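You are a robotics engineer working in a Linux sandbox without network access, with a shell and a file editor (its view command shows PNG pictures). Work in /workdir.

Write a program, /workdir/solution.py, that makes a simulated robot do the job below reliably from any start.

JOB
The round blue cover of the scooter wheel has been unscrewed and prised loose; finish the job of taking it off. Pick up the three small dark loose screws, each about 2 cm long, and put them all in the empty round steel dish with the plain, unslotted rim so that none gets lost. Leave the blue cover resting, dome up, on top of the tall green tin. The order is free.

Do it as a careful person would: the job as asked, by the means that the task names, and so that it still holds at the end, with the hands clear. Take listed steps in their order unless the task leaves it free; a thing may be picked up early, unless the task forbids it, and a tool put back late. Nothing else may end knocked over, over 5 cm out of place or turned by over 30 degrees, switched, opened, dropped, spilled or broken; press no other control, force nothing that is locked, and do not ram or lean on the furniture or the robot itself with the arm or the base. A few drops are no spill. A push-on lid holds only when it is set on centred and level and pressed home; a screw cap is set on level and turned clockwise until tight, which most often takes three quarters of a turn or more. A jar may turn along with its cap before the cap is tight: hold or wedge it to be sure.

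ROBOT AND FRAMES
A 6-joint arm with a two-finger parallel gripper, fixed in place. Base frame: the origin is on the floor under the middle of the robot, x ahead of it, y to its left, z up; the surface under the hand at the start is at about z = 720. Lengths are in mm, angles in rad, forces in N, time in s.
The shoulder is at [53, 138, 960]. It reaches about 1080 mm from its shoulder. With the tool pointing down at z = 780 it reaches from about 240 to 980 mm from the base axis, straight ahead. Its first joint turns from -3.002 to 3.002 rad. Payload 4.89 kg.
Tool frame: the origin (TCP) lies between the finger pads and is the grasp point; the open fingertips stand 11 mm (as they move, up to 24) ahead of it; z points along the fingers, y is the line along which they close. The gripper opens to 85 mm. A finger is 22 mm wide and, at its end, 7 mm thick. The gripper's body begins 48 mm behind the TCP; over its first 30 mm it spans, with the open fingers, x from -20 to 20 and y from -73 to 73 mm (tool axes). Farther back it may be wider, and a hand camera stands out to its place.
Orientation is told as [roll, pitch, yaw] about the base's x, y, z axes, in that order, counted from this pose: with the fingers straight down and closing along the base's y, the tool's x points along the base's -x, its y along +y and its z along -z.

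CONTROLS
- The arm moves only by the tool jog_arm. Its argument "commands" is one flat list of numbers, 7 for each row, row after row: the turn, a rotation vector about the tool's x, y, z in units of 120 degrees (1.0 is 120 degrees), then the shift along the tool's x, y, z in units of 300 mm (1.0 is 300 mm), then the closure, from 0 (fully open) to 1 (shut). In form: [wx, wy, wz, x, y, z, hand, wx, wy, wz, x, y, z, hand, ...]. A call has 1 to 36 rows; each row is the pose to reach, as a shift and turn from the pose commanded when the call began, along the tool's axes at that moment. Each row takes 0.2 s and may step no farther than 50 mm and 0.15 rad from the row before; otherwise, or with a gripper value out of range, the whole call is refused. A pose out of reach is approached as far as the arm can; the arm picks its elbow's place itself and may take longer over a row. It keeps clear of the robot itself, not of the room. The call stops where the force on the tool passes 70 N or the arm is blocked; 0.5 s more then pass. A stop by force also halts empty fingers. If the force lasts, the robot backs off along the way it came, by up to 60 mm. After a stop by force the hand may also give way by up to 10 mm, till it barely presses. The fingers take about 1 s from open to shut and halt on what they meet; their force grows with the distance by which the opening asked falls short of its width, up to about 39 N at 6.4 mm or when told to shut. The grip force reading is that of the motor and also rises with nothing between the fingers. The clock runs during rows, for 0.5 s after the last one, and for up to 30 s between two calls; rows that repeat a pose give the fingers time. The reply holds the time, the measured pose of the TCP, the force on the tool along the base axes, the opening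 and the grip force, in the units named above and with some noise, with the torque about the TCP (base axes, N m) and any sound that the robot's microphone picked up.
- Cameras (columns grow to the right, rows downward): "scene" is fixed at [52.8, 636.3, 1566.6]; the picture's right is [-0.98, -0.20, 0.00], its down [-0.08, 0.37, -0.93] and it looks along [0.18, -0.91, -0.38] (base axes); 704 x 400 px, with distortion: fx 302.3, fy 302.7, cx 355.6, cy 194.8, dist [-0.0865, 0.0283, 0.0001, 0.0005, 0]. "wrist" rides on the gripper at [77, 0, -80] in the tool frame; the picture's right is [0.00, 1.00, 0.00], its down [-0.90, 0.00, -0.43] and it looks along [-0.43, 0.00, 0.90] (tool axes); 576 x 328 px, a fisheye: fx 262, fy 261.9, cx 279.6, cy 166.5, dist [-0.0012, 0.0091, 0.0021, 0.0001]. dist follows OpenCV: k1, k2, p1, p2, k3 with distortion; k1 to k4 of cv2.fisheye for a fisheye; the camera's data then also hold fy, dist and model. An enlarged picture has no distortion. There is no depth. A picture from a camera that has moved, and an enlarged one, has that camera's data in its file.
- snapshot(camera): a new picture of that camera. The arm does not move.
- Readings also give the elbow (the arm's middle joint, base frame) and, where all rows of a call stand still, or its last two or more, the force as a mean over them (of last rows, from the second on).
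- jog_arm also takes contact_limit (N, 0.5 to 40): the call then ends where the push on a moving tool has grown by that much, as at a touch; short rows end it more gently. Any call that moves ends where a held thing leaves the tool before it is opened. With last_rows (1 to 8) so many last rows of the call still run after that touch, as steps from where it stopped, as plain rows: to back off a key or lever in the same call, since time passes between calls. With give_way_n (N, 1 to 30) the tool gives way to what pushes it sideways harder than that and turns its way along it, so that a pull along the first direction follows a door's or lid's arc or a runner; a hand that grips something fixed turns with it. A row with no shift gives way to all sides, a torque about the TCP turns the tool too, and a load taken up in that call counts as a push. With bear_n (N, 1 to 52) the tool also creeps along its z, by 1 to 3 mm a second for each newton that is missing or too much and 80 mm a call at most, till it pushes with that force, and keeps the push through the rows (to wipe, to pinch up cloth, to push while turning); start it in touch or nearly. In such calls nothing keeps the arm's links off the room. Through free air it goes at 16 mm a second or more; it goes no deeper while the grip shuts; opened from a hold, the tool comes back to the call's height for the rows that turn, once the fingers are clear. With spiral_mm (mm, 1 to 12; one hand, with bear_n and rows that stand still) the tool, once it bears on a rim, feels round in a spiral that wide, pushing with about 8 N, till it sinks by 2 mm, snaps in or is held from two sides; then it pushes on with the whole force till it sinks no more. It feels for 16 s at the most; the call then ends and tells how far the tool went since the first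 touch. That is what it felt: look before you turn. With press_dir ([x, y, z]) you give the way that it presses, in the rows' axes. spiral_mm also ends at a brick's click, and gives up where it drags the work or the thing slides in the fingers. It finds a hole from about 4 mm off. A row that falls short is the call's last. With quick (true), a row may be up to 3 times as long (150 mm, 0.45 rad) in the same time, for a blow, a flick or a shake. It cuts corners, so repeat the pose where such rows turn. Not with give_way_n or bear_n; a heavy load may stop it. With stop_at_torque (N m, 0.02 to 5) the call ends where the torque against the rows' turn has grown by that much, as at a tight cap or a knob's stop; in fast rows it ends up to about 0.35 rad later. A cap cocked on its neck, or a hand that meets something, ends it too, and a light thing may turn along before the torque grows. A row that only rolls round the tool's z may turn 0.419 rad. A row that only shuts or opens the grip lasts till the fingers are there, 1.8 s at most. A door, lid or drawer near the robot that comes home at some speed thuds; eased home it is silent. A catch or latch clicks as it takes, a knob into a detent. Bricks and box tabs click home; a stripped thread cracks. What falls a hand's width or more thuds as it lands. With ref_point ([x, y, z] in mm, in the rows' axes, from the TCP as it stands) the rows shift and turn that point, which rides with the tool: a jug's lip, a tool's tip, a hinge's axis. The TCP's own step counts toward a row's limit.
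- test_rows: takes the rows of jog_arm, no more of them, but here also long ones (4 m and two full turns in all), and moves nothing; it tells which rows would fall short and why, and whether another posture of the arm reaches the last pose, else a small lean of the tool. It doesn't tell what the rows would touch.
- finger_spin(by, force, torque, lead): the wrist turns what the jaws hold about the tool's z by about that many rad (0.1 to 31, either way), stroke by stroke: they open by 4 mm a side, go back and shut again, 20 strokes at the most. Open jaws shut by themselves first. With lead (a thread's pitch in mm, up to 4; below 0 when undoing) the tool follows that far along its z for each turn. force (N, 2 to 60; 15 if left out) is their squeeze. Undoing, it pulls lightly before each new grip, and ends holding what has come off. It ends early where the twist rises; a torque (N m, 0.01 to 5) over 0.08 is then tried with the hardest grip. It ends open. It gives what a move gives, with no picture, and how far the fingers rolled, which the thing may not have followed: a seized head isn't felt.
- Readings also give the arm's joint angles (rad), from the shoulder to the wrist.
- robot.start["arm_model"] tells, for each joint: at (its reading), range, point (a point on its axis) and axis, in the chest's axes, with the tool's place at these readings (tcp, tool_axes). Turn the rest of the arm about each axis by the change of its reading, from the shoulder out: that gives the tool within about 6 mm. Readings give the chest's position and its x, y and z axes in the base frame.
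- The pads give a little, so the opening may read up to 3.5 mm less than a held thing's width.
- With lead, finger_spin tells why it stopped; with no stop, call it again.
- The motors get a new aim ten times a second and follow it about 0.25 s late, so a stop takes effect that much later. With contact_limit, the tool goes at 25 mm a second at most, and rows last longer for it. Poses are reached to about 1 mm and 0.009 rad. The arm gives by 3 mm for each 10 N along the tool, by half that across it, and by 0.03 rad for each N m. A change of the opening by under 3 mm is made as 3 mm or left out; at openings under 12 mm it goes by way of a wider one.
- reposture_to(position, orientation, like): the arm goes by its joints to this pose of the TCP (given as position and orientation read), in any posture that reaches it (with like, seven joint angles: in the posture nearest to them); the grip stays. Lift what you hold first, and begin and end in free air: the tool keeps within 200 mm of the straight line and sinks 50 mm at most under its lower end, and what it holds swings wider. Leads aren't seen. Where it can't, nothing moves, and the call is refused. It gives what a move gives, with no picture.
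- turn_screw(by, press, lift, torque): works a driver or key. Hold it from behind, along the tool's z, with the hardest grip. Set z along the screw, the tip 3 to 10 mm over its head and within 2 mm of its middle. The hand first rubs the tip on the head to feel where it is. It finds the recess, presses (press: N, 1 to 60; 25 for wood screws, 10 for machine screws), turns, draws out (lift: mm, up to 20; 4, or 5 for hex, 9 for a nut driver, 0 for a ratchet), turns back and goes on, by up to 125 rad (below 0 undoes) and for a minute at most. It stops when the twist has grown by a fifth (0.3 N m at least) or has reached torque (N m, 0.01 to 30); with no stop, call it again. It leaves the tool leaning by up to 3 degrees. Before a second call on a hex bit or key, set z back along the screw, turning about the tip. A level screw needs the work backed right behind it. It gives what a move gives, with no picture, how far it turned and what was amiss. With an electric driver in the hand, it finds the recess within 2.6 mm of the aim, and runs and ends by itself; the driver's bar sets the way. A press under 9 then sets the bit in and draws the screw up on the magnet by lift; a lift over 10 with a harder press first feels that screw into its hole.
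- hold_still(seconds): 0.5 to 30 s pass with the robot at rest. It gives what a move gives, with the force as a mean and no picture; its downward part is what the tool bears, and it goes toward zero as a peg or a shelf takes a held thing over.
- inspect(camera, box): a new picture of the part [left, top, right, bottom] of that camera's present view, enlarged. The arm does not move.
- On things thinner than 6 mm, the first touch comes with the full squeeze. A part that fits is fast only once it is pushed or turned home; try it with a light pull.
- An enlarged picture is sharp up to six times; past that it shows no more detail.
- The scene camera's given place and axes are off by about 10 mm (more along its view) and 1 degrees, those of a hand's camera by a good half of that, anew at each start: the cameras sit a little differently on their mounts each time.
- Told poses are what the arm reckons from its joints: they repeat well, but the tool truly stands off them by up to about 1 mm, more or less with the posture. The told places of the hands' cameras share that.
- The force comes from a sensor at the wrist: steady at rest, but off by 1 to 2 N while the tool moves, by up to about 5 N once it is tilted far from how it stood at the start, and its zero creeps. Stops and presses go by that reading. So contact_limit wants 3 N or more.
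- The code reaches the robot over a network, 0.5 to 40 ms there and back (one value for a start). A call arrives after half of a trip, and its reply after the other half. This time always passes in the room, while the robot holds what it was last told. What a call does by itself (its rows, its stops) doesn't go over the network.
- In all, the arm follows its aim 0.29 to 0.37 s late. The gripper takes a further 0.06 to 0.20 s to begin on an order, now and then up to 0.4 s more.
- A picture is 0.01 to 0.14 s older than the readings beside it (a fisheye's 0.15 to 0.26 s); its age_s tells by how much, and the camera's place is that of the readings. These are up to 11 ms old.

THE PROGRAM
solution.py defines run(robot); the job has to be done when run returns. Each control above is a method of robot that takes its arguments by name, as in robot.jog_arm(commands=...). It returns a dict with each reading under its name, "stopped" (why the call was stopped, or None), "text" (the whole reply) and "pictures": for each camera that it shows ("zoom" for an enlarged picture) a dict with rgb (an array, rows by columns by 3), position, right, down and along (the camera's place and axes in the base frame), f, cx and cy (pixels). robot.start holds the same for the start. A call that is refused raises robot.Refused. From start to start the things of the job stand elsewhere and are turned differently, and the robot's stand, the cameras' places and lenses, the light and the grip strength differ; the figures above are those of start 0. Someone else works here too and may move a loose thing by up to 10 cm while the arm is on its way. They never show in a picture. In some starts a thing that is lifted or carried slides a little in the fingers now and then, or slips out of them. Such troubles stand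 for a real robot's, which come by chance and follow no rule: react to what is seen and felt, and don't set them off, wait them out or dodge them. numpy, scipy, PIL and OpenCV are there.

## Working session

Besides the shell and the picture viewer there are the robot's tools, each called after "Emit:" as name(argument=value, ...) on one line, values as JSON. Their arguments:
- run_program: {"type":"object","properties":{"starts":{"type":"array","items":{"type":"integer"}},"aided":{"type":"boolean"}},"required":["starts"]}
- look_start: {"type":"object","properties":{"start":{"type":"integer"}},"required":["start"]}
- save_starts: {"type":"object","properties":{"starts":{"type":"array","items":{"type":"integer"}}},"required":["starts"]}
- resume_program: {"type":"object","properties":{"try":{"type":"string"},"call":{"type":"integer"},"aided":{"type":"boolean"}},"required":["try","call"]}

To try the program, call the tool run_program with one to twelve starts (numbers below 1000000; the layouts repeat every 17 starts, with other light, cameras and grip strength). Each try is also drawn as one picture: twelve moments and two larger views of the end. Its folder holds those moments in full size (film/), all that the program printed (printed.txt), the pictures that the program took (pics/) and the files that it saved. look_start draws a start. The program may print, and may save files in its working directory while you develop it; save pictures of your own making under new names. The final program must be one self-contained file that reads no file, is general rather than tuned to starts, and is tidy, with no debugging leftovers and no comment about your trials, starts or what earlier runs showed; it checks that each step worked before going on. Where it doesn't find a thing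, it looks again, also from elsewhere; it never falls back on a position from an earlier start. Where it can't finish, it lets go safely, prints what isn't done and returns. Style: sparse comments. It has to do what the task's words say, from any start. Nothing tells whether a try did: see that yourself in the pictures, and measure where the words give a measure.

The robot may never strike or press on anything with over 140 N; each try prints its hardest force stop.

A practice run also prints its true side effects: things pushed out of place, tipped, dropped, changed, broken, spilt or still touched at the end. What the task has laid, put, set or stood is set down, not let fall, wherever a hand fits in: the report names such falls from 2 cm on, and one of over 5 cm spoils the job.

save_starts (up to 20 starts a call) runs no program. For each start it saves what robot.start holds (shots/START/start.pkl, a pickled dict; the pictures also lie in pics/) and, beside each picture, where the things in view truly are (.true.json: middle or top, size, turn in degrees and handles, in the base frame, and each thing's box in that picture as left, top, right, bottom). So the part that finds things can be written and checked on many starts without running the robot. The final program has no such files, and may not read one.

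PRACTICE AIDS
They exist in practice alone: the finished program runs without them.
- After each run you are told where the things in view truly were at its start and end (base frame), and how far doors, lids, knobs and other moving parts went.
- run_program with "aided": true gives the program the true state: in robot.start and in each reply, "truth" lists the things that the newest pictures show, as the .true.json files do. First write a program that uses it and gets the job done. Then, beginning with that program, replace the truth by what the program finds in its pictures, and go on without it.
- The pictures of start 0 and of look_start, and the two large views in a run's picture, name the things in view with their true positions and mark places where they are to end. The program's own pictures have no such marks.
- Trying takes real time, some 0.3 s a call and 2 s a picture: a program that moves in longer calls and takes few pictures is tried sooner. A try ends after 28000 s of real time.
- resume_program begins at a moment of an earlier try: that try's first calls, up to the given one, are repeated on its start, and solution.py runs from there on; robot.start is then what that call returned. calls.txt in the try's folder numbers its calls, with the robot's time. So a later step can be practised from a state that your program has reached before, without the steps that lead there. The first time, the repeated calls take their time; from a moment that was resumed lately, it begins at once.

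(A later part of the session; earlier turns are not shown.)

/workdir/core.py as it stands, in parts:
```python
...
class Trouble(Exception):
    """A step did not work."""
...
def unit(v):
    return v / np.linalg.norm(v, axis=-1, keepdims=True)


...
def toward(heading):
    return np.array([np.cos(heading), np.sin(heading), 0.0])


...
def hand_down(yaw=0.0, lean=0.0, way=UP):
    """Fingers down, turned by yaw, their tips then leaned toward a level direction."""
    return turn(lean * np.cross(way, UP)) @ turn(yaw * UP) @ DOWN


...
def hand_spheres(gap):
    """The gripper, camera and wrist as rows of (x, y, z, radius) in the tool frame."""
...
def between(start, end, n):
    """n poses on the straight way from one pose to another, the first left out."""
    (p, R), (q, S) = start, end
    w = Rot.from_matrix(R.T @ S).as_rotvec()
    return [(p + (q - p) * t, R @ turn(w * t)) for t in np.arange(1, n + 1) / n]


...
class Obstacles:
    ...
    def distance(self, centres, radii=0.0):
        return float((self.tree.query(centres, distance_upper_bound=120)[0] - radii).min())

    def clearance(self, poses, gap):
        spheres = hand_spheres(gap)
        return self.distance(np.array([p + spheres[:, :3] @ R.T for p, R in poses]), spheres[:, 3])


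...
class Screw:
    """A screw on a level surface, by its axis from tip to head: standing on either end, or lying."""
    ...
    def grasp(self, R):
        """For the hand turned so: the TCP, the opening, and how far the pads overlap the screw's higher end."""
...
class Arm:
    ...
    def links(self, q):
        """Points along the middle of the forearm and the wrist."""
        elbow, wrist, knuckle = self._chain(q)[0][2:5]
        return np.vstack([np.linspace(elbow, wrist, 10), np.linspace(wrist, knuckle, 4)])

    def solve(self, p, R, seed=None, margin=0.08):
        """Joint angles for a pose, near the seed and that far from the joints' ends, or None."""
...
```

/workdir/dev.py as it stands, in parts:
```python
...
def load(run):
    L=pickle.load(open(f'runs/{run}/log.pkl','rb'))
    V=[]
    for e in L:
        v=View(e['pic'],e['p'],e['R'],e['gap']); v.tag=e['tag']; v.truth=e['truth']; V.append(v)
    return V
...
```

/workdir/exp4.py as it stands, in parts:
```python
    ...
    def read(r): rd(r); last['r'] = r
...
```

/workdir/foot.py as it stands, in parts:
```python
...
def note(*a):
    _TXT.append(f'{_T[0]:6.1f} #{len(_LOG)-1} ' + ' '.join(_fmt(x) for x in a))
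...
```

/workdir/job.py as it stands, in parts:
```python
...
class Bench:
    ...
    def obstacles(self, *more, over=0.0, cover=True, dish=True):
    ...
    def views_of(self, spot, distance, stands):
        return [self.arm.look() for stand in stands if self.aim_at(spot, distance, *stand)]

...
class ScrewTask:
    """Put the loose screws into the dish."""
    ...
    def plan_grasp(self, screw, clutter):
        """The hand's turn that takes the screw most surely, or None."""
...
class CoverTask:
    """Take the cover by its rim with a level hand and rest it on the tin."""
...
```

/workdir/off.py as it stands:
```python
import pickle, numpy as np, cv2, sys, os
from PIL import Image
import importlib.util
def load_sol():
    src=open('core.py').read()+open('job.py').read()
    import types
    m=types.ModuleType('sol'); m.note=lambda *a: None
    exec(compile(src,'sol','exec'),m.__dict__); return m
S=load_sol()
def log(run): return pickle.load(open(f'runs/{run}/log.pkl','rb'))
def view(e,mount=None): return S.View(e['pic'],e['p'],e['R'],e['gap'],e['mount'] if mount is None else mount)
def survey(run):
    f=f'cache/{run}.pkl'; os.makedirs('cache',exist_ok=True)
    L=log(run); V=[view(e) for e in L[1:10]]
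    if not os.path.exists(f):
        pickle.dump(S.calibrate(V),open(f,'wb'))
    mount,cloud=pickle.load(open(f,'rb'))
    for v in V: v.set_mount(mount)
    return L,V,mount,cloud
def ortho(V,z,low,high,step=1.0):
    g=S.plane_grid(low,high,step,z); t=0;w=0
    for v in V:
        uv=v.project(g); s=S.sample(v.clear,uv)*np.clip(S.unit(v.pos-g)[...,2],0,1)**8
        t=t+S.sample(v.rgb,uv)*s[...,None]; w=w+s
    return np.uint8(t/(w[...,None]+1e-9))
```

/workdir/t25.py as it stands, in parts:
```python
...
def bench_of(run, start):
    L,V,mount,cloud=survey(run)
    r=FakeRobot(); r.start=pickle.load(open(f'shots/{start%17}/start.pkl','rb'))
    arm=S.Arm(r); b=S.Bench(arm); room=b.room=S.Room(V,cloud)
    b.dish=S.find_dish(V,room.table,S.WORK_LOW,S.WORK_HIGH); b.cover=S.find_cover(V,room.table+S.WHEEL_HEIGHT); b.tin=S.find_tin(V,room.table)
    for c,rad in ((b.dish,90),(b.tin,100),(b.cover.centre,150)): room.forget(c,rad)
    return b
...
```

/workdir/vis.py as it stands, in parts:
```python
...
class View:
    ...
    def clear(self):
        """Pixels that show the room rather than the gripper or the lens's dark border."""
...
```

View /workdir/v/a.png

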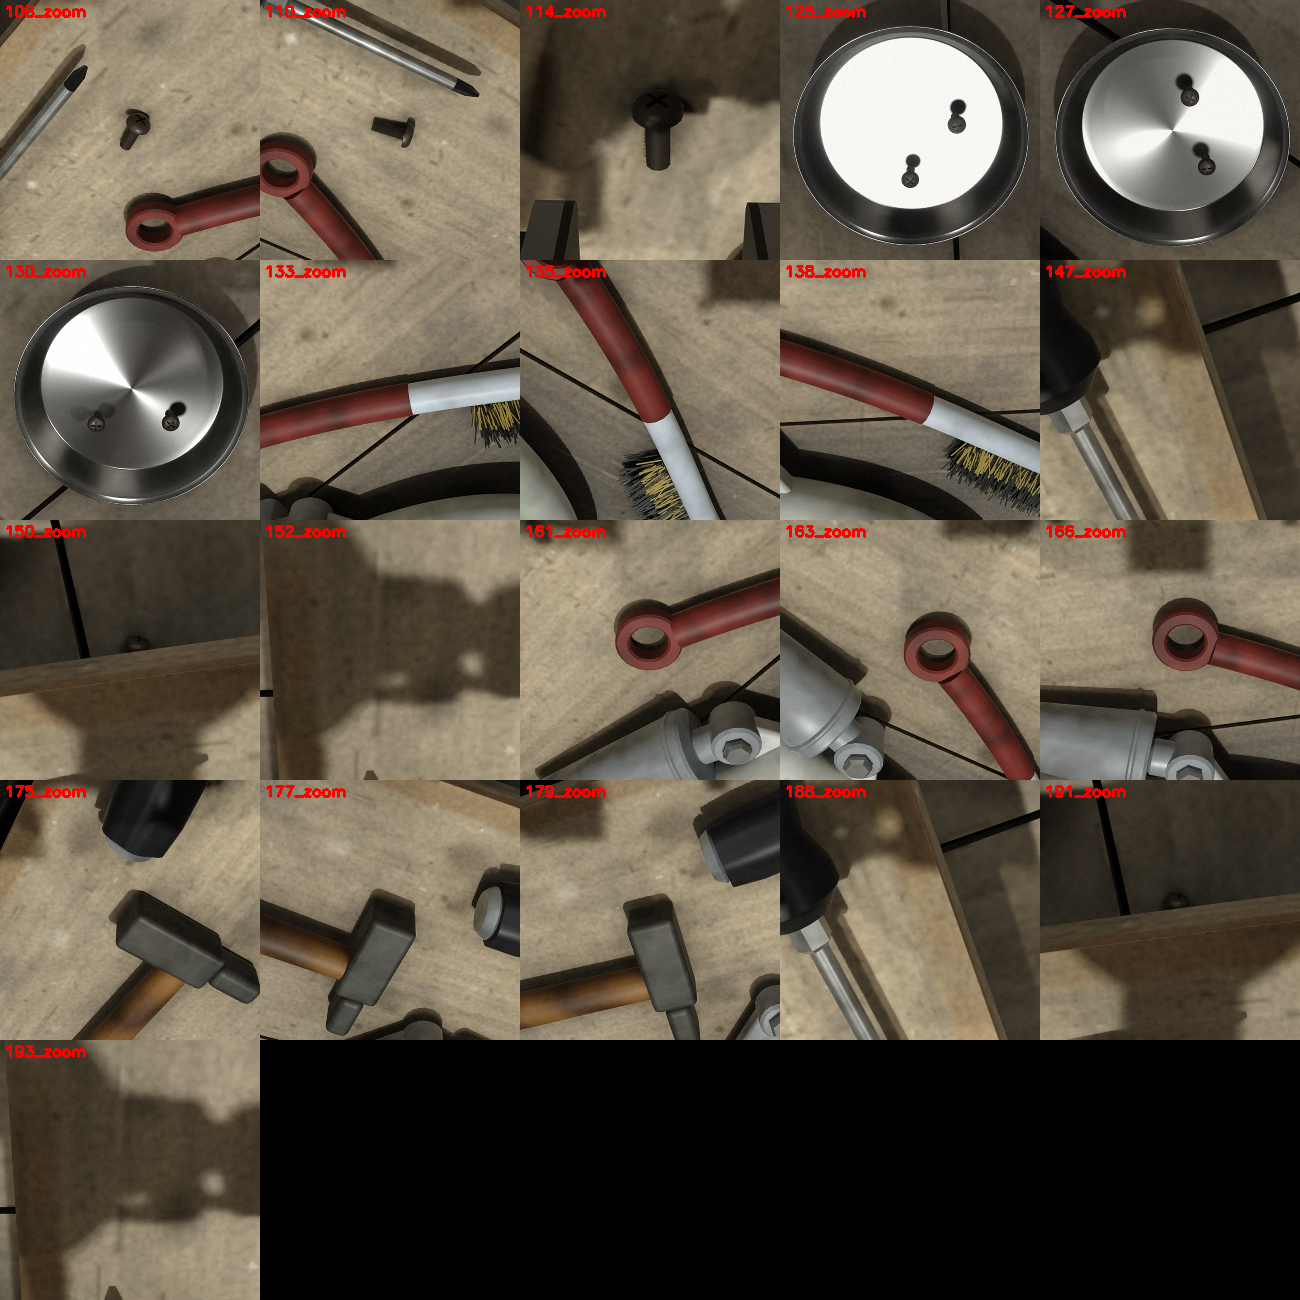

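```bash
cd /workdir && cat rp.py; echo ------; cat t34.py; echo -----; cat t28.py; ls cache | head
```

```text
import sys, glob, numpy as np, cv2
from PIL import Image
run, out, cols, w = sys.argv[1], sys.argv[2], int(sys.argv[3]), int(sys.argv[4])
ims=[]
for i in sys.argv[5:]:
    f=[p for p in glob.glob(f'runs/{run}/pics/{int(i):03d}_*.png') if 'scene' not in p][0]
    im=np.array(Image.open(f).convert('RGB')); s=w/im.shape[1]
    im=cv2.resize(im,None,fx=s,fy=s,interpolation=cv2.INTER_CUBIC)
    cv2.putText(im,f'#{i}',(5,18),0,0.6,(255,0,0),2); ims.append(im)
H=max(i.shape[0] for i in ims); rows=(len(ims)+cols-1)//cols
M=np.zeros((rows*H,cols*w,3),np.uint8)
for k,im in enumerate(ims): M[k//cols*H:k//cols*H+im.shape[0],k%cols*w:k%cols*w+im.shape[1]]=im[:,:w]
Image.fromarray(M).save(out)
------
from t25 import *
for st in (246,242):
    b=bench_of(f'037_start{st}',st); dish=b.dish; o=b.obstacles(over=dish[2]+36,dish=False); out=[]
    for k in range(5,12):
        way=S.toward(k*np.pi/8); goal=dish+40*way; R=S.hand_down(np.arctan2(dish[1],dish[0]))
        wall=dish+46*S.UP+(66-(S.fingertips(0)@R.T@way).max())*way
        out.append((k,round(o.distance(S.solid(S.DISH,goal))),round(min(99,o.clearance([(wall-5*way,R),(wall+40*way,R)],0)))))
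    print(st,dish.round(),out)
    t=b.room.things; t=t[(S.ranges(t,dish)<170)&(t[:,2]>dish[2]+36)&(t[:,0]<dish[0])]; print(len(t),t[::max(1,len(t)//5)].round().tolist())
-----
import pickle,sys,glob,numpy as np
for d in sorted(glob.glob(f'runs/{sys.argv[1]}_*')):
    if len(sys.argv)>2 and d[-3:] not in sys.argv[2:]: continue
    L=pickle.load(open(d+'/log.pkl','rb')); seen=[]; dish=None; edge=None
    for i,e in enumerate(L):
        for t in e['truth'] or []:
            n=t.get('name',''); m=np.array(next(v for k,v in t.items() if k.startswith(('middle','centre','center','top','pos'))),float)
            if 'dish' in n: dish=m
            if n=='scooter wheel': edge=m[0]+203
        for t in e['truth'] or []:
            n=t.get('name',''); m=np.array(next(v for k,v in t.items() if k.startswith(('middle','centre','center','top','pos'))),float)
            if n=='cover screw' and m[2]<733 and (not seen or np.linalg.norm(seen[-1][1]-m)>4 or np.linalg.norm(seen[-1][2]-dish)>4): seen.append((i,m,dish))
    print(d[-3:],'edge',edge,*[f'#{i} {m.astype(int).tolist()} r={np.hypot(*(m-dd)[:2]):.0f}' for i,m,dd in seen])
006_start0.pkl
006_start0_d.pkl
007_start1.pkl
007_start1_d.pkl
007_start2.pkl
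007_start2_d.pkl
007_start3.pkl
007_start3_d.pkl
007_start4.pkl
007_start4_d.pkl
```

```bash
cd /workdir && cat t25.py; echo ----; cat t26.py | head -40; nproc; ls shots | head -30; python3 - <<'E'
import pickle,numpy as np
s=pickle.load(open('shots/0/start.pkl','rb'))
for k,v in s['arm_model'].items(): print(k,np.round(np.array(v,float),3).tolist() if k!='note' else v)
E
```

```text
from off import *
import itertools
class FakeRobot: pass
def bench_of(run, start):
    L,V,mount,cloud=survey(run)
    r=FakeRobot(); r.start=pickle.load(open(f'shots/{start%17}/start.pkl','rb'))
    arm=S.Arm(r); b=S.Bench(arm); room=b.room=S.Room(V,cloud)
    b.dish=S.find_dish(V,room.table,S.WORK_LOW,S.WORK_HIGH); b.cover=S.find_cover(V,room.table+S.WHEEL_HEIGHT); b.tin=S.find_tin(V,room.table)
    for c,rad in ((b.dish,90),(b.tin,100),(b.cover.centre,150)): room.forget(c,rad)
    return b
if __name__=='__main__':
    b=bench_of('033_start5012',5012); room=b.room; print(room.edge,b.dish)
    t=S.ScrewTask(b)
    screw=S.Screw((798,45),room.table,S.unit(S.toward(-np.pi/2+0.05)+0.192*S.UP))
    print(t.plan_grasp(screw,np.zeros((0,3))))
    tall=b.obstacles(over=screw.level+36)
    dish=S.Obstacles(S.solid(S.densely(S.DISH,6.0),b.dish,n=120)); things=S.Obstacles(room.things[room.things[:,2]>screw.level+36])
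    res=[]
    for yaw in np.arange(-3.1,3.1,0.1):
        for lean in (0,0.06,0.12,0.18,0.24,0.38,0.55):
            for way in np.arange(12)*np.pi/6 if lean else [0]:
                R=S.hand_down(yaw,lean,S.toward(way)); p,gap,bite=screw.grasp(R)
                poses=S.between((p-55*R[:,2],R),(p,R),8)
                res.append((tall.clearance(poses,gap),dish.clearance(poses,gap),things.clearance(poses,gap),yaw,lean,way,gap,bite))
    res=np.array(res); res=res[res[:,7]>2]; res=res[np.argsort(-res[:,0])]
    np.set_printoptions(precision=2,suppress=True); print(res[:15]); print(res[res[:,4]==0][:8])
    near=room.things[(S.ranges(room.things,screw.centre)<110)&(abs(room.things[:,2]-room.board+10)>15)]; print(near)
----
import glob,re,numpy as np
rows=[]; nat=0; runs=0; slipruns=0
for f in sorted(glob.glob('runs/*/notes.txt')):
    L=open(f).read().split('\n'); dish=None; seen=[]; ev=0
    stress=any('DROPPED' in l for l in L)
    wheel=None
    for l in L:
        w=l.split()
        if len(w)<3: continue
        arr=[np.array(a.split(),float) for a in re.findall(r'\[([-\d\. ]*?)\]',l)]
        if w[2]=='room' and len(arr)>1: wheel=arr[1]
        if w[2]=='dish' and float(w[-1])>0.52: dish=arr[0]
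        if 'left the tool' in l and arr and arr[1][1]>-250: ev+=1
        if w[2]=='confirm' and dish is not None and len(arr)>1 and arr[1][2]<800:
            try: sc=float(w[-1])
            except: continue
            if sc>0.47 and all(np.hypot(*(arr[1][:2]-s))>15 for s in seen):
                seen.append(arr[1][:2]); d=arr[1][:2]-dish
                rows.append((f.split('/')[1],stress,np.hypot(*d),np.degrees(np.arctan2(d[1],d[0])),wheel[0]+203-arr[1][0],sc))
    if not stress and any('pinched' in l for l in L) and any('closed' in l for l in L): runs+=1; slipruns+=ev>0; nat+=ev
print('runs',runs,'with slips',slipruns,'slips',nat)
for r in sorted(rows,key=lambda r:r[2]): print(r[0],'S' if r[1] else 'n',*[f'{v:.0f}' for v in r[2:5]],r[5],end=' | ')
2
0
1
10
11
12
13
14
15
16
2
3
4
5
6
7
8
9
at [0.052, -0.006, 0.0, 1.731, 1.726, 1.571, 0.051]
range [[-2.967, 2.967], [-1.658, 1.955], [0.0, 0.0], [0.035, 2.862], [-1.152, 4.765], [-2.967, 2.967], [-3.054, 3.054]]
point [[60.0, 0.0, 0.0], [52.9, 137.8, 0.0], [52.9, 137.8, 0.0], [57.2, 6.9, 425.0], [444.0, 26.9, 364.6], [437.4, 153.7, 364.6], [537.3, 158.9, 264.7]]
axis [[0.0, 0.0, 1.0], [-0.052, 0.999, 0.0], [0.0, 0.0, 0.0], [-0.052, 0.999, 0.0], [0.052, -0.999, 0.0], [-0.999, -0.052, -0.0], [0.0, 0.0, -1.0]]
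slides [0.0, 0.0, 0.0, 0.0, 0.0, 0.0, 0.0]
tcp [537.4, 158.9, 122.6]
tool_axes [[-1.0, -0.0, -0.0], [-0.0, 1.0, 0.0], [0.0, 0.0, -1.0]]
```

```bash
cd /workdir && cat off.py | head -40; cat > t36.py <<'E'
from t25 import *
import time
b=bench_of('040_start232',232); room=b.room; print(room.edge,room.table,room.board,b.dish,room.wheel)
tall=b.obstacles(over=room.table+36)
bd=room.surfaces[room.board]; print('edge by y',[(y,round(bd[abs(bd[:,1]-y)<10,0].min())) for y in range(-300,260,100)])
t=room.things; u=t[(t[:,0]>room.edge-10)&(t[:,0]<room.edge+120)&(t[:,2]<room.board-22)&(abs(t[:,1])<250)]; print('under',len(u),u[::max(1,len(u)//10)].round().tolist())
rng=np.random.default_rng(0)
def best(screw,leans):
    res=[]
    radial=np.arctan2(screw.centre[1],screw.centre[0])
    for yaw in radial+np.arange(-12,12)*np.pi/12:
        for lean in leans:
            for way in np.arange(-3,4)*np.pi/9:
                R=S.hand_down(yaw,lean,S.toward(way)); p,gap,bite=screw.grasp(R)
                if bite<2: continue
                sp=S.hand_spheres(gap); sp=sp[sp[:,2]<-10]
                floor=((p+sp[:,:3]@R.T)[:,2]-sp[:,3]).min()-screw.level
                if floor<2 or tall.clearance([(p,R)],gap)<2: continue
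                r=tall.clearance(S.between((p-55*R[:,2],R),(p,R),8),gap)
                res.append((min(r,floor+4),r,floor,yaw-radial,lean,way,gap,bite,R[2,1],p,R))
    res.sort(key=lambda x:-x[0])
    for x in res:
        q=b.arm.solve(x[-2],x[-1])
        if q is not None and tall.distance(b.arm.links(q))>S.LINK_RADIUS and b.arm.links(q)[:,2].min()>screw.level+S.LINK_RADIUS: return x[:9]
    return None
np.set_printoptions(precision=2,suppress=True)
for d in (20,35,50,65,80):
    for y,h in ((-70,0.3),(-70,1.5),(-70,2.4),(150,0.8),(150,-1.5)):
        screw=S.Screw((room.edge+d,y),room.table,S.unit(S.toward(h)+0.192*S.UP))
        r=best(screw,(0.38,0.55,0.64,0.72,0.8,0.9,1.0,1.1,1.2))
        print(d,y,h,None if r is None else np.array(r))
E
timeout 560 python3 t36.py
```

```text
import pickle, numpy as np, cv2, sys, os
from PIL import Image
import importlib.util
def load_sol():
    src=open('core.py').read()+open('job.py').read()
    import types
    m=types.ModuleType('sol'); m.note=lambda *a: None
    exec(compile(src,'sol','exec'),m.__dict__); return m
S=load_sol()
def log(run): return pickle.load(open(f'runs/{run}/log.pkl','rb'))
def view(e,mount=None): return S.View(e['pic'],e['p'],e['R'],e['gap'],e['mount'] if mount is None else mount)
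def survey(run):
    f=f'cache/{run}.pkl'; os.makedirs('cache',exist_ok=True)
    L=log(run); V=[view(e) for e in L[1:10]]
    if not os.path.exists(f):
        pickle.dump(S.calibrate(V),open(f,'wb'))
    mount,cloud=pickle.load(open(f,'rb'))
    for v in V: v.set_mount(mount)
    return L,V,mount,cloud
def ortho(V,z,low,high,step=1.0):
    g=S.plane_grid(low,high,step,z); t=0;w=0
    for v in V:
        uv=v.project(g); s=S.sample(v.clear,uv)*np.clip(S.unit(v.pos-g)[...,2],0,1)**8
        t=t+S.sample(v.rgb,uv)*s[...,None]; w=w+s
    return np.uint8(t/(w[...,None]+1e-9))
825.412 719.9229186056837 850.127194371553 [736.          52.         719.92291861] [ 620.60567031 -300.39962629  719.92291861]Traceback (most recent call last):
  File "/workdir/t36.py", line 5, in <module>
    bd=room.surfaces[room.board]; print('edge by y',[(y,round(bd[abs(bd[:,1]-y)<10,0].min())) for y in range(-300,260,100)])
                                                              ~~~~~~~~~~~~~~~~~~~~~~~~~~~^^
    return umr_minimum(a, axis, None, out, keepdims, initial, where)
ValueError: zero-size array to reduction operation minimum which has no identity
```

```bash
cd /workdir && sed -i "s/round(bd\[abs(bd\[:,1\]-y)<10,0\].min())/round(bd[abs(bd[:,1]-y)<10,0].min(initial=9999))/" t36.py && timeout 570 python3 t36.py
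```

```text
825.412 719.9229186056837 850.127194371553 [736.          52.         719.92291861] [ 620.60567031 -300.39962629  719.92291861]
edge by y [(-300, 9999), (-200, 836), (-100, 834), (0, 832), (100, 829), (200, 827)]
under 0 []
20 -70 0.3 [ 2.18  2.18 25.73  0.26  0.64  0.   27.9   2.24 -0.11]
20 -70 1.5 [-3.6  -3.6  16.17 -0.79  0.72 -0.7  35.07  2.    0.11]
20 -70 2.4 [ 3.94  3.94 32.83  0.    0.55  0.   33.73  3.    0.04]
20 150 0.8 [ 7.93  9.19  3.93 -0.52  0.8  -0.35 36.13  3.37 -0.  ]
20 150 -1.5 [ 7.93  9.11  3.93 -0.52  0.8  -0.35 36.16  3.35 -0.  ]
35 -70 0.3 None
35 -70 1.5 None
35 -70 2.4 None
35 150 0.8 None
35 150 -1.5 [ 3.43  3.43  4.94 -0.26  0.8   0.   36.6   3.    0.06]
50 -70 0.3 None
50 -70 1.5 None
50 -70 2.4 None
50 150 0.8 None
50 150 -1.5 None
65 -70 0.3 None
65 -70 1.5 None
65 -70 2.4 None
65 150 0.8 None
65 150 -1.5 None
80 -70 0.3 None
80 -70 1.5 None
80 -70 2.4 None
80 150 0.8 None
80 150 -1.5 None
```

```bash
cd /workdir && cat > foot_stop.py <<'E'
_next = ScrewTask.next_screw
def _limited(self):
    if self.carried >= 3:
        note('lead', self.leads)
        self.bench.views_of(np.r_[self.room.edge - 40, self.leads[-1][1], self.room.table], 300.0, ((0.0, 0.0),))
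        raise Trouble('test ends')
    return _next(self)
ScrewTask.next_screw = _limited
CoverTask.run = lambda self: None
E
cat core.py job.py foot.py foot_stop.py > solution.py && python3 -c "import solution"
```

```text
(no output)
```

Emit:
run_program(starts=[640032], aided=true)

```text
start 640032: the program ran to its end; ended at 152 s after 89 calls; force stops 0; side effects: none; picture: runs/044_start640032/film.png
truly, at the start (base frame, mm): cover screw middle [940.0, 137.0, 860.0], turned 62.0 degrees; steel parts dish middle [646.0, -2.0, 741.0], turned -94.0 degrees; cover screw middle [855.0, 46.0, 860.0], turned 11.0 degrees; cover screw middle [868.0, -19.0, 860.0], turned 65.0 degrees; wheel cover middle [500.0, -290.0, 824.0], turned -90.0 degrees; grease tin middle [509.0, -691.0, 809.0], turned 89.0 degrees; scooter wheel middle [620.0, -350.0, 767.0], turned -90.0 degrees
truly, at the end (base frame, mm): cover screw middle [634.0, 27.0, 744.0], turned 37.0 degrees; steel parts dish middle [646.0, -2.0, 741.0], turned -94.0 degrees; cover screw middle [621.0, -19.0, 744.0], turned 8.0 degrees; cover screw middle [677.0, -2.0, 744.0], turned 68.0 degrees; wheel cover middle [500.0, -290.0, 824.0], turned -90.0 degrees; grease tin middle [509.0, -691.0, 809.0], turned 89.0 degrees; spark plug middle [791.0, 301.0, 926.0], turned -90.0 degrees; screwdriver middle [874.0, -185.0, 865.0], turned 6.0 degrees; scooter wheel middle [620.0, -350.0, 767.0], turned -90.0 degrees; wire brush middle [1019.0, -41.0, 858.0], turned -118.0 degrees
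Not done: the cover is not resting on the green tin.
```

```bash
cd /workdir && cp final_v3.py solution.py; cut -c1-200 runs/044_start640032/notes.txt; python3 t28.py 044
```

```text
  25.3 #9 room [8.3 0.3 -6.6 0.0 -0.0 -0.0] 719.61 850.14 [623.0 -349.9 719.6] 432.44 1866
  25.3 #9 dish [648.0 -2.0] 0.93
  25.3 #9 blue [501.8 -290.9 813.0 -2.7 1.5] (637, 6, 9)
  25.3 #9 green [510.3 -692.7] (329, 4, 9)
  25.3 #9 screws 850.14 (([869.9 -19.4], 0.77), ([942.3 136.8], 0.74), ([856.7 45.8], 0.70))
  50.7 #11 confirm [869.9 -19.4 860.1] 0.77 [869.2 -19.3 860.1] S 0.84
  50.7 #11 grasp [869.2 -19.3 879.0] [0.000 0.000 -1.000] [0.022 1.000 0.000] (28.00, 11.00) inf 24.59
  56.3 #12 hover 0.89
  61.2 #12 closed [869.2 -19.1 860.1] 0.00 0.85 [0.084 -0.550 -0.047] 11.50
  63.0 #12 release [678.2 -2.5 763.2] [0.000 0.000 -1.000] 20.79
  68.5 #13 dish [648.0 -2.0] 0.90
  71.7 #13 set down True [0.339 0.600 0.525] 11.50
  78.4 #14 dish [646.0 -2.0] 0.88
  79.8 #15 screws 733.61 (([679.2 -1.8], 0.85))
  79.8 #15 stored 1 1
  88.1 #17 confirm [942.3 136.8 860.1] 0.74 [941.4 137.0 860.1] S 0.79
  88.1 #17 grasp [940.6 136.9 879.7] [0.059 0.009 -0.998] [-0.144 0.990 0.000] (27.87, 11.00) inf 97.68
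  93.0 #18 hover 0.89
  97.9 #18 closed [941.4 137.0 860.1] 0.00 0.81 [0.078 0.108 0.336] 11.50
  99.7 #18 release [637.1 26.7 764.3] [0.000 0.000 -1.000] 15.43
 104.5 #19 dish [646.0 -2.0] 0.52
 107.8 #19 set down True [0.012 -0.149 0.005] 11.50
 114.5 #20 dish [646.0 -2.0] 0.86
 115.8 #21 screws 733.61 (([679.4 -1.8], 0.85), ([636.0 26.6], 0.81))
 115.8 #21 stored 2 2
 123.5 #23 confirm [856.7 45.8 860.1] 0.70 [856.4 45.6 860.1] S 0.82
 123.5 #23 grasp [856.4 45.6 879.0] [0.000 0.000 -1.000] [-0.053 0.999 0.000] (27.98, 11.00) inf 16.78
 129.1 #24 hover 0.91
 134.0 #24 closed [856.4 45.9 860.1] 0.00 0.85 [-0.416 -0.150 0.153] 11.50
 135.8 #24 release [621.3 -19.8 763.4] [0.000 0.000 -1.000] 15.93
 140.3 #25 dish [646.0 -2.0] 0.54
 143.5 #25 set down True [0.695 0.289 -0.266] 11.50
 150.2 #26 dish [646.0 -2.0] 0.86
 151.5 #27 screws 733.61 (([679.5 -1.6], 0.85), ([635.9 26.9], 0.80), ([623.1 -18.9], 0.73))
 151.5 #27 stored 3 3
 151.5 #27 cpu 31.55
032 edge 823.0
```

```bash
cd /workdir && cat > solution.py <<'E'
def run(robot):
    s = robot.start
    print(s['stopped'], s['position'], s['orientation'], s['finger_gap'], s['ft_force'])
    print(s['text'][:500])
    r = robot.hold_still(seconds=2)
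    r = robot.snapshot(camera='wrist')
    print([t for t in r.get('truth') or [] if 'screw' in t['name']])
E
```

```text
(no output)
```

Emit:
resume_program(try="043_start640032", call=96, aided=true)

```text
start 640032: the program ran to its end; ended at 180 s after 2 calls; force stops 0; side effects: screw is still touched; picture: runs/045_start640032/film.png
truly, at the start (base frame, mm): cover screw middle [940.0, 137.0, 860.0], turned 62.0 degrees; steel parts dish middle [646.0, -2.0, 741.0], turned -94.0 degrees; cover screw middle [855.0, 46.0, 860.0], turned 11.0 degrees; cover screw middle [868.0, -19.0, 860.0], turned 65.0 degrees; wheel cover middle [500.0, -290.0, 824.0], turned -90.0 degrees; grease tin middle [509.0, -691.0, 809.0], turned 89.0 degrees; scooter wheel middle [620.0, -350.0, 767.0], turned -90.0 degrees
truly, at the end (base frame, mm): cover screw middle [676.0, -2.0, 744.0], turned 47.0 degrees; steel parts dish middle [646.0, -2.0, 741.0], turned -94.0 degrees; cover screw middle [636.0, 28.0, 744.0], turned 12.0 degrees; cover screw middle [906.0, -103.0, 929.0], turned 31.0 degrees; wheel cover middle [500.0, -290.0, 824.0], turned -90.0 degrees; grease tin middle [509.0, -691.0, 809.0], turned 89.0 degrees; screwdriver middle [874.0, -185.0, 865.0], turned 6.0 degrees; wire brush middle [1019.0, -41.0, 858.0], turned -118.0 degrees; scooter fork middle [1117.0, -38.0, 902.0], turned -90.0 degrees; hammer middle [936.0, -427.0, 861.0], turned -93.0 degrees; wheel axle middle [1123.0, -428.0, 931.0], turned to 0.0 degrees (shut 0.0, open 360.0); axle nut middle [1130.0, -426.0, 964.0], turned -89.0 degrees; spark plug middle [791.0, 301.0, 926.0], turned -90.0 degrees; scooter wheel middle [620.0, -350.0, 767.0], turned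 -90.0 degrees
truly, parts that move: wheel axle turns from 0 (shut) to 360 (open) degrees: 0 at the start, 0 to 0 on the way, 0 at the end
None [904.5, -96.8, 949.5] [-0.003, 0.003, -1.241] 11.5 [0.2, -0.2, -0.2]
time: 177.8
position: [904.5, -96.8, 949.5]
orientation: [-0.003, 0.003, -1.241]
ft_force: [0.2, -0.2, -0.2]
mean force: [0.07, -0.23, -0.03]
moment: [0.05, 0.05, -0.01]
finger_gap: 11.5
grasp_force: 41.3
joint angles: [-0.272, 0.962, 0.0, 0.637, 1.593, 1.569, 0.969]
elbow: [398.1, -87.0, 1203.2]
joints allow a turn about the tool's z of: [2.094, -4.014]
chest position: [-0.1, 0.0, 959.8]
chest axes: [[1.0, 0.0, 0.0], [0.0, 1.0, 0.0], [0.0, 0.0, 1.0]]
[{'name': 'cover screw', 'centre': [676.0, -2.0, 744.0], 'size': [12.0, 12.0, 20.0], 'yaw': 47.0, 'tilt': 0, 'foot_top_z': [734.0, 754.0]}, {'name': 'cover screw', 'centre': [636.0, 28.0, 744.0], 'size': [12.0, 12.0, 20.0], 'yaw': 12.0, 'tilt': 0, 'foot_top_z': [734.0, 754.0]}, {'name': 'cover screw', 'centre': [906.0, -103.0, 929.0], 'size': [12.0, 12.0, 20.0], 'yaw': 31.0, 'tilt': 79, 'foot_top_z': [918.0, 939.0]}, {'name': 'screwdriver', 'centre': [874.0, -185.0, 865.0], 'size': [34.0, 30.0, 198.0], 'yaw': 6.0, 'tilt': 90, 'foot_top_z': [850.0, 880.0]}]
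```

```bash
cd /workdir && cp final_v3.py solution.py; cat runs/043_start640032/pics/114_zoom.json; ls runs | tail -2
```

```text
{"position": [878.8, -23.4, 1010.1], "right": [0.9435, 0.3315, 0.0043], "down": [0.2975, -0.8525, 0.4298], "along": [0.1461, -0.4043, -0.9029], "f": 1750.8, "cx": 299.3, "cy": 173.1, "age_s": 0.219}044_start640032
045_start640032
```

```bash
cd /workdir && cat > solution.py <<'E'
def run(robot):
    s = robot.start
    print(s['stopped'], s['position'], s['orientation'], s['finger_gap'], s['ft_force'])
    print([l for l in s['text'].split('\n') if 'sound' in l or 'thud' in l or 'stopped' in l])
    r = robot.hold_still(seconds=2)
    r = robot.snapshot(camera='wrist')
    print([t['centre'] for t in r.get('truth') or [] if t['name'] == 'cover screw'])
E
```

```text
(no output)
```

Emit:
resume_program(try="043_start640032", call=97, aided=true)

```text
start 640032: the program ran to its end; ended at 183 s after 2 calls; force stops 0; side effects: screw is still touched; picture: runs/046_start640032/film.png
truly, at the start (base frame, mm): cover screw middle [940.0, 137.0, 860.0], turned 62.0 degrees; steel parts dish middle [646.0, -2.0, 741.0], turned -94.0 degrees; cover screw middle [855.0, 46.0, 860.0], turned 11.0 degrees; cover screw middle [868.0, -19.0, 860.0], turned 65.0 degrees; wheel cover middle [500.0, -290.0, 824.0], turned -90.0 degrees; grease tin middle [509.0, -691.0, 809.0], turned 89.0 degrees; scooter wheel middle [620.0, -350.0, 767.0], turned -90.0 degrees
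truly, at the end (base frame, mm): cover screw middle [676.0, -2.0, 744.0], turned 47.0 degrees; steel parts dish middle [646.0, -2.0, 741.0], turned -94.0 degrees; cover screw middle [636.0, 28.0, 744.0], turned 12.0 degrees; cover screw middle [644.0, -17.0, 928.0], turned 102.0 degrees; wheel cover middle [500.0, -290.0, 824.0], turned -90.0 degrees; grease tin middle [509.0, -691.0, 809.0], turned 89.0 degrees; screwdriver middle [874.0, -185.0, 865.0], turned 6.0 degrees; spark plug middle [791.0, 301.0, 926.0], turned -90.0 degrees; scooter wheel middle [620.0, -350.0, 767.0], turned -90.0 degrees; wire brush middle [1019.0, -41.0, 858.0], turned -118.0 degrees
truly, parts that move: wheel axle turns from 0 (shut) to 360 (open) degrees: 0 at the start, 0 to 0 on the way, 0 at the end
None [637.4, -17.5, 948.8] [0.0, 0.002, 0.003] 11.5 [0.8, -0.5, -0.7]
[]
[[676.0, -2.0, 744.0], [636.0, 28.0, 744.0], [644.0, -17.0, 928.0]]
```

```bash
cd /workdir && cp final_v3.py solution.py
```

```text
(no output)
```

```bash
cd /workdir && cat > solution.py <<'E'
def run(robot):
    s = robot.start
    print(s['time'], s['stopped'], s['position'], s['orientation'], s['finger_gap'], s['ft_force'])
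E
sed -n 93,101p runs/043_start640032/calls.txt; cat runs/046_start640032/calls.txt | tail -8; cat runs/045_start640032/calls.txt | tail -5; ls runs/043_start640032/film
```

```text
93 172.5 s jog_arm
94 174.1 s jog_arm
95 175.9 s jog_arm
96 177.8 s jog_arm
97 179.8 s jog_arm
98 181.8 s jog_arm
99 183.6 s jog_arm
100 183.6 s snapshot
101 185.0 s jog_arm
92 169.0 s inspect
93 172.5 s jog_arm
94 174.1 s jog_arm
95 175.9 s jog_arm
96 177.8 s jog_arm
97 181.0 s jog_arm
98 183.5 s hold_still
99 183.5 s snapshot
94 174.1 s jog_arm
95 175.9 s jog_arm
96 177.8 s jog_arm
97 180.2 s hold_still
98 180.2 s snapshot
00_0s.png
01_56s.png
02_92s.png
03_117s.png
04_169s.png
05_243s.png
06_336s.png
07_477s.png
08_658s.png
09_774s.png
10_910s.png
11_1064s.png
```

Emit:
resume_program(try="043_start640032", call=98, aided=true)

```text
start 640032: the program ran to its end; ended at 183 s after 0 calls; force stops 0; side effects: screw was dropped, not set down; picture: runs/047_start640032/film.png
truly, at the start (base frame, mm): cover screw middle [940.0, 137.0, 860.0], turned 62.0 degrees; steel parts dish middle [646.0, -2.0, 741.0], turned -94.0 degrees; cover screw middle [855.0, 46.0, 860.0], turned 11.0 degrees; cover screw middle [868.0, -19.0, 860.0], turned 65.0 degrees; wheel cover middle [500.0, -290.0, 824.0], turned -90.0 degrees; grease tin middle [509.0, -691.0, 809.0], turned 89.0 degrees; scooter wheel middle [620.0, -350.0, 767.0], turned -90.0 degrees
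truly, at the end (base frame, mm): cover screw middle [676.0, -2.0, 744.0], turned 47.0 degrees; steel parts dish middle [646.0, -2.0, 741.0], turned -94.0 degrees; cover screw middle [636.0, 28.0, 744.0], turned 12.0 degrees; cover screw middle [674.0, -15.0, 739.0], turned 57.0 degrees; wheel cover middle [500.0, -290.0, 824.0], turned -90.0 degrees; grease tin middle [509.0, -691.0, 809.0], turned 89.0 degrees; screwdriver middle [874.0, -185.0, 865.0], turned 6.0 degrees; spark plug middle [791.0, 301.0, 926.0], turned -90.0 degrees; scooter wheel middle [620.0, -350.0, 767.0], turned -90.0 degrees; wire brush middle [1019.0, -41.0, 858.0], turned -118.0 degrees
truly, parts that move: wheel axle turns from 0 (shut) to 360 (open) degrees: 0 at the start, 0 to 0 on the way, 0 at the end
182.8 None [637.4, -16.7, 948.8] [0.0, 0.002, 0.003] 85.1 [1.1, -0.3, -0.4]
```

```bash
cd /workdir && cp final_v3.py solution.py
```

```text
(no output)
```

```bash
cd /workdir && cat > t37.py <<'E'
from off import *
import glob,re
for d in sorted(glob.glob('runs/0[234]*')):
    try: L=open(d+'/notes.txt').read().split('\n')
    except: continue
    for i,l in enumerate(L):
        w=l.split()
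        if len(w)>3 and w[2]=='grasp':
            v=[np.array(a.split(),float) for a in re.findall(r'\[(.*?)\]',l)]
            if len(v)<3 or v[1][2]<-0.8: continue
            p,z,y=v[:3]; R=np.column_stack([np.cross(y,z),y,z]); gap=float(re.findall(r'\((.*?),',l)[0])
            sp=S.hand_spheres(gap); sp=sp[sp[:,2]<-10]; h=(p+sp[:,:3]@R.T)[:,2]-sp[:,3]-720
            out=[]
            for m in L[i+1:]:
                u=m.split()
                if len(u)<3: continue
                if u[2]=='confirm': break
                if u[2]=='closed': out.append('g'+u[-1])
                if u[2]=='short':
                    a=[np.array(a.split(),float) for a in re.findall(r'\[(.*?)\]',m)[:2]]; out.append(f'T{a[1][2]-p[2]:.0f}')
                if u[2]=='stored': out.append('='+u[3]); break
            print(d[5:].ljust(13),p.round(),'lean %.2f'%np.arccos(-z[2]),'floor %.0f'%h.min(),sp[h.argmin()].round().tolist(),' '.join(out[:4]))
E
python3 t37.py
```

```text
022_start69   [768. 150. 746.] lean 0.72 floor 13 [77.0, 0.0, -86.0, 26.0] g20.40 =3
022_start78   [866.  29. 745.] lean 0.72 floor 13 [77.0, 0.0, -86.0, 26.0] T71 T151
022_start78   [866.  29. 745.] lean 0.72 floor 13 [77.0, 0.0, -86.0, 26.0] T68 T151
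022_start78   [866.  29. 745.] lean 0.72 floor 13 [77.0, 0.0, -86.0, 26.0] T68 T152
022_start78   [866.  29. 745.] lean 0.72 floor 13 [77.0, 0.0, -86.0, 26.0] T61 T160
022_start78   [866.  29. 745.] lean 0.72 floor 13 [77.0, 0.0, -86.0, 26.0] T66
022_start81   [827. 107. 746.] lean 0.72 floor 14 [77.0, 0.0, -86.0, 26.0] 
022_start81   [828. 107. 746.] lean 0.72 floor 14 [77.0, 0.0, -86.0, 26.0] 
022_start81   [828. 107. 746.] lean 0.72 floor 14 [77.0, 0.0, -86.0, 26.0] 
022_start81   [828. 107. 746.] lean 0.72 floor 14 [77.0, 0.0, -86.0, 26.0] 
022_start81   [828. 107. 746.] lean 0.72 floor 14 [77.0, 0.0, -86.0, 26.0] 
023_start69   [840. 126. 746.] lean 0.72 floor 14 [77.0, 0.0, -86.0, 26.0] g11.70 =2
023_start78   [715. -45. 745.] lean 0.72 floor 29 [0.0, 26.0, -24.0, 14.0] g11.70 =1
024_start86   [676.  31. 747.] lean 0.72 floor 31 [0.0, 26.0, -24.0, 14.0] g11.60 =3
035_start215  [778. 122. 744.] lean 0.90 floor -9 [77.0, 0.0, -86.0, 26.0] g11.60 =3
037_start229  [881.  73. 745.] lean 0.72 floor 13 [77.0, 0.0, -86.0, 26.0] g3.20
037_start247  [741.  25. 748.] lean 0.90 floor -5 [77.0, 0.0, -86.0, 26.0] g12.00 T15 =3
038_start229  [835. -31. 744.] lean 0.90 floor 24 [0.0, 26.0, -24.0, 14.0] T35
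038_start229  [835. -32. 744.] lean 0.90 floor 24 [0.0, 26.0, -24.0, 14.0] T34 T39 T41 T43
038_start243  [881.  48. 744.] lean 0.90 floor -9 [77.0, 0.0, -86.0, 26.0] g11.50 =3
```

```bash
cd /workdir && cat > t38.py <<'E'
from t25 import *
import time
b=bench_of('044_start640032',640032); room=b.room; print(room.edge,room.table,room.board,b.dish,room.wheel)
bd=room.surfaces[room.board]
t=S.ScrewTask(b); out=[]
S.note=lambda *a: out.append(a)
np.set_printoptions(precision=2,suppress=True)
for y in (-108,60,160):
    edge=bd[abs(bd[:,1]-y)<10,0].min()
    for d in (25,37,50,62):
        for h in (0.1,0.9,1.6,3.0):
            screw=S.Screw((edge+d,y),room.table,S.unit(S.toward(h)+0.192*S.UP)); out.clear()
            R=t.plan_grasp(screw,np.zeros((0,3)))
            print(y,round(edge),d,h,None if R is None else (R[:,2],R[:,1],np.array(out[0][4]),round(out[0][5],1)),flush=True)
E
timeout 570 python3 t38.py
```

```text
827.466 719.6055308622767 850.1447447531253 [648.          -2.         719.60553086] [ 622.96283743 -349.92832475  719.60553086]
-108 835 25 0.1 None
-108 835 25 0.9 None
-108 835 25 1.6 None
-108 835 25 3.0 None
-108 835 37 0.1 None
-108 835 37 0.9 None
-108 835 37 1.6 None
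-108 835 37 3.0 None
-108 835 50 0.1 None
-108 835 50 0.9 None
-108 835 50 1.6 None
-108 835 50 3.0 None
-108 835 62 0.1 None
-108 835 62 0.9 None
-108 835 62 1.6 None
-108 835 62 3.0 None
60 831 25 0.1 None
60 831 25 0.9 None
60 831 25 1.6 None
60 831 25 3.0 (array([ 0.65, -0.09, -0.75]), array([0.14, 0.99, 0.  ]), array([28.  ,  3.43]), 10.5)
60 831 37 0.1 None
60 831 37 0.9 None
60 831 37 1.6 None
60 831 37 3.0 None
60 831 50 0.1 None
60 831 50 0.9 None
60 831 50 1.6 None
60 831 50 3.0 None
60 831 62 0.1 None
60 831 62 0.9 None
60 831 62 1.6 None
60 831 62 3.0 None
160 829 25 0.1 None
160 829 25 0.9 None
160 829 25 1.6 None
160 829 25 3.0 (array([ 0.65, -0.09, -0.75]), array([0.14, 0.99, 0.  ]), array([28.  ,  3.43]), 10.5)
160 829 37 0.1 None
160 829 37 0.9 None
160 829 37 1.6 None
160 829 37 3.0 None
160 829 50 0.1 None
160 829 50 0.9 None
160 829 50 1.6 None
160 829 50 3.0 None
160 829 62 0.1 None
160 829 62 0.9 None
160 829 62 1.6 None
160 829 62 3.0 None
```

```bash
cd /workdir && cat > t39.py <<'E'
from t25 import *
b=bench_of('044_start640032',640032); room=b.room
bd=room.surfaces[room.board]; tall=b.obstacles(over=room.table+36)
board=S.Obstacles(bd,bd-10*S.UP,bd-20*S.UP)
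np.set_printoptions(precision=2,suppress=True)
for y in (-108,160):
  edge=bd[abs(bd[:,1]-y)<10,0].min()
  for h in (0.1,1.6,3.0):
    screw=S.Screw((edge+37,y),room.table,S.unit(S.toward(h)+0.192*S.UP))
    for lean in (0.72,0.9,1.05):
      for yaw in (-0.5,0.0):
        R=S.hand_down(yaw,lean,S.toward(yaw)); p,gap,bite=screw.grasp(R)
        poses=S.between((p-55*R[:,2],R),(p,R),8); q=b.arm.solve(p,R); q2=b.arm.solve(p-55*R[:,2],R)
        sp=S.hand_spheres(gap); c=p+sp[:,:3]@R.T; k=(board.tree.query(c)[0]-sp[:,3]).argmin()
        print(y,h,lean,yaw,'bite %.1f board %.0f all %.0f'%(bite,board.clearance(poses,gap),tall.clearance(poses,gap)),sp[k,[0,2]].round(),None if q is None else ('links %.0f low %.0f'%(tall.distance(b.arm.links(q)),b.arm.links(q)[:,2].min()-room.table),q[[3,4]]), q2 is not None)
E
timeout 570 python3 t39.py
```

```text
-108 0.1 0.72 -0.5 bite 3.4 board -20 all -20 [  0. -95.] ('links 60 low 143', array([1.53, 3.25])) True
-108 0.1 0.72 0.0 bite 3.4 board -13 all -13 [  0. -95.] ('links 47 low 145', array([1.58, 3.25])) True
-108 0.1 0.9 -0.5 bite 3.4 board -1 all -10 [  0. -95.] ('links 31 low 97', array([1.56, 3.52])) True
-108 0.1 0.9 0.0 bite 3.4 board 8 all 8 [  0. -95.] ('links 4 low 99', array([1.61, 3.54])) True
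-108 0.1 1.05 -0.5 bite 3.5 board 15 all -10 [  0. -95.] ('links 16 low 57', array([1.55, 3.74])) True
-108 0.1 1.05 0.0 bite 3.5 board 24 all 16 [  0. -95.] ('links 5 low 58', array([1.61, 3.76])) True
-108 1.6 0.72 -0.5 bite 3.4 board -12 all -12 [  0. -95.] ('links 61 low 143', array([1.56, 3.26])) True
-108 1.6 0.72 0.0 bite 3.4 board -6 all -6 [  0. -95.] ('links 45 low 145', array([1.6 , 3.27])) True
-108 1.6 0.9 -0.5 bite 3.4 board 6 all -18 [  0. -95.] ('links 34 low 97', array([1.59, 3.54])) True
-108 1.6 0.9 0.0 bite 3.4 board 14 all 13 [  0. -95.] ('links 3 low 99', array([1.64, 3.55])) True
-108 1.6 1.05 -0.5 bite 3.5 board 22 all -17 [  0. -95.] ('links 16 low 57', array([1.58, 3.76])) True
-108 1.6 1.05 0.0 bite 3.5 board 30 all 13 [  0. -95.] ('links 5 low 58', array([1.63, 3.77])) True
-108 3.0 0.72 -0.5 bite 3.4 board -10 all -10 [  0. -95.] ('links 62 low 143', array([1.57, 3.27])) True
-108 3.0 0.72 0.0 bite 3.4 board -0 all -0 [  0. -95.] ('links 45 low 145', array([1.62, 3.28])) True
-108 3.0 0.9 -0.5 bite 3.4 board 9 all -20 [  0. -95.] ('links 34 low 97', array([1.6 , 3.55])) True
-108 3.0 0.9 0.0 bite 3.4 board 19 all 12 [  0. -95.] ('links 3 low 99', array([1.66, 3.56])) True
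-108 3.0 1.05 -0.5 bite 3.5 board 24 all -20 [  0. -95.] ('links 17 low 57', array([1.59, 3.76])) True
-108 3.0 1.05 0.0 bite 3.5 board 35 all 12 [  0. -95.] ('links 4 low 58', array([1.66, 3.79])) True
160 0.1 0.72 -0.5 bite 3.4 board -20 all -20 [  0. -95.] ('links 98 low 151', array([1.43, 3.08])) True
160 0.1 0.72 0.0 bite 3.4 board -13 all -13 [  0. -95.] ('links 100 low 142', array([1.55, 3.27])) True
160 0.1 0.9 -0.5 bite 3.4 board -1 all -11 [  0. -95.] ('links 76 low 105', array([1.44, 3.32])) True
160 0.1 0.9 0.0 bite 3.4 board 7 all 7 [  0. -95.] ('links 55 low 96', array([1.59, 3.56])) True
160 0.1 1.05 -0.5 bite 3.5 board 15 all -11 [  0. -95.] ('links 60 low 63', array([1.41, 3.53])) True
160 0.1 1.05 0.0 bite 3.5 board 24 all 16 [  0. -95.] ('links 19 low 56', array([1.58, 3.78])) True
160 1.6 0.72 -0.5 bite 3.4 board -13 all -13 [  0. -95.] ('links 104 low 151', array([1.46, 3.09])) True
160 1.6 0.72 0.0 bite 3.4 board -6 all -6 [  0. -95.] ('links 100 low 142', array([1.58, 3.29])) True
160 1.6 0.9 -0.5 bite 3.4 board 6 all -7 [  0. -95.] ('links 79 low 105', array([1.47, 3.34])) True
160 1.6 0.9 0.0 bite 3.4 board 14 all 14 [  0. -95.] ('links 55 low 96', array([1.61, 3.57])) True
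160 1.6 1.05 -0.5 bite 3.5 board 22 all -10 [  0. -95.] ('links 64 low 63', array([1.44, 3.54])) True
160 1.6 1.05 0.0 bite 3.5 board 30 all 12 [  0. -95.] ('links 20 low 56', array([1.6 , 3.79])) True
160 3.0 0.72 -0.5 bite 3.4 board -10 all -10 [  0. -95.] ('links 106 low 151', array([1.47, 3.09])) True
160 3.0 0.72 0.0 bite 3.4 board -0 all -0 [  0. -95.] ('links 100 low 142', array([1.6, 3.3])) True
160 3.0 0.9 -0.5 bite 3.4 board 9 all -4 [  0. -95.] ('links 79 low 105', array([1.48, 3.34])) True
160 3.0 0.9 0.0 bite 3.4 board 19 all 19 [  0. -95.] ('links 56 low 96', array([1.63, 3.59])) True
160 3.0 1.05 -0.5 bite 3.5 board 24 all -10 [  0. -95.] ('links 64 low 63', array([1.45, 3.54])) True
160 3.0 1.05 0.0 bite 3.5 board 35 all 11 [  0. -95.] ('links 16 low 56', array([1.62, 3.81])) True
```

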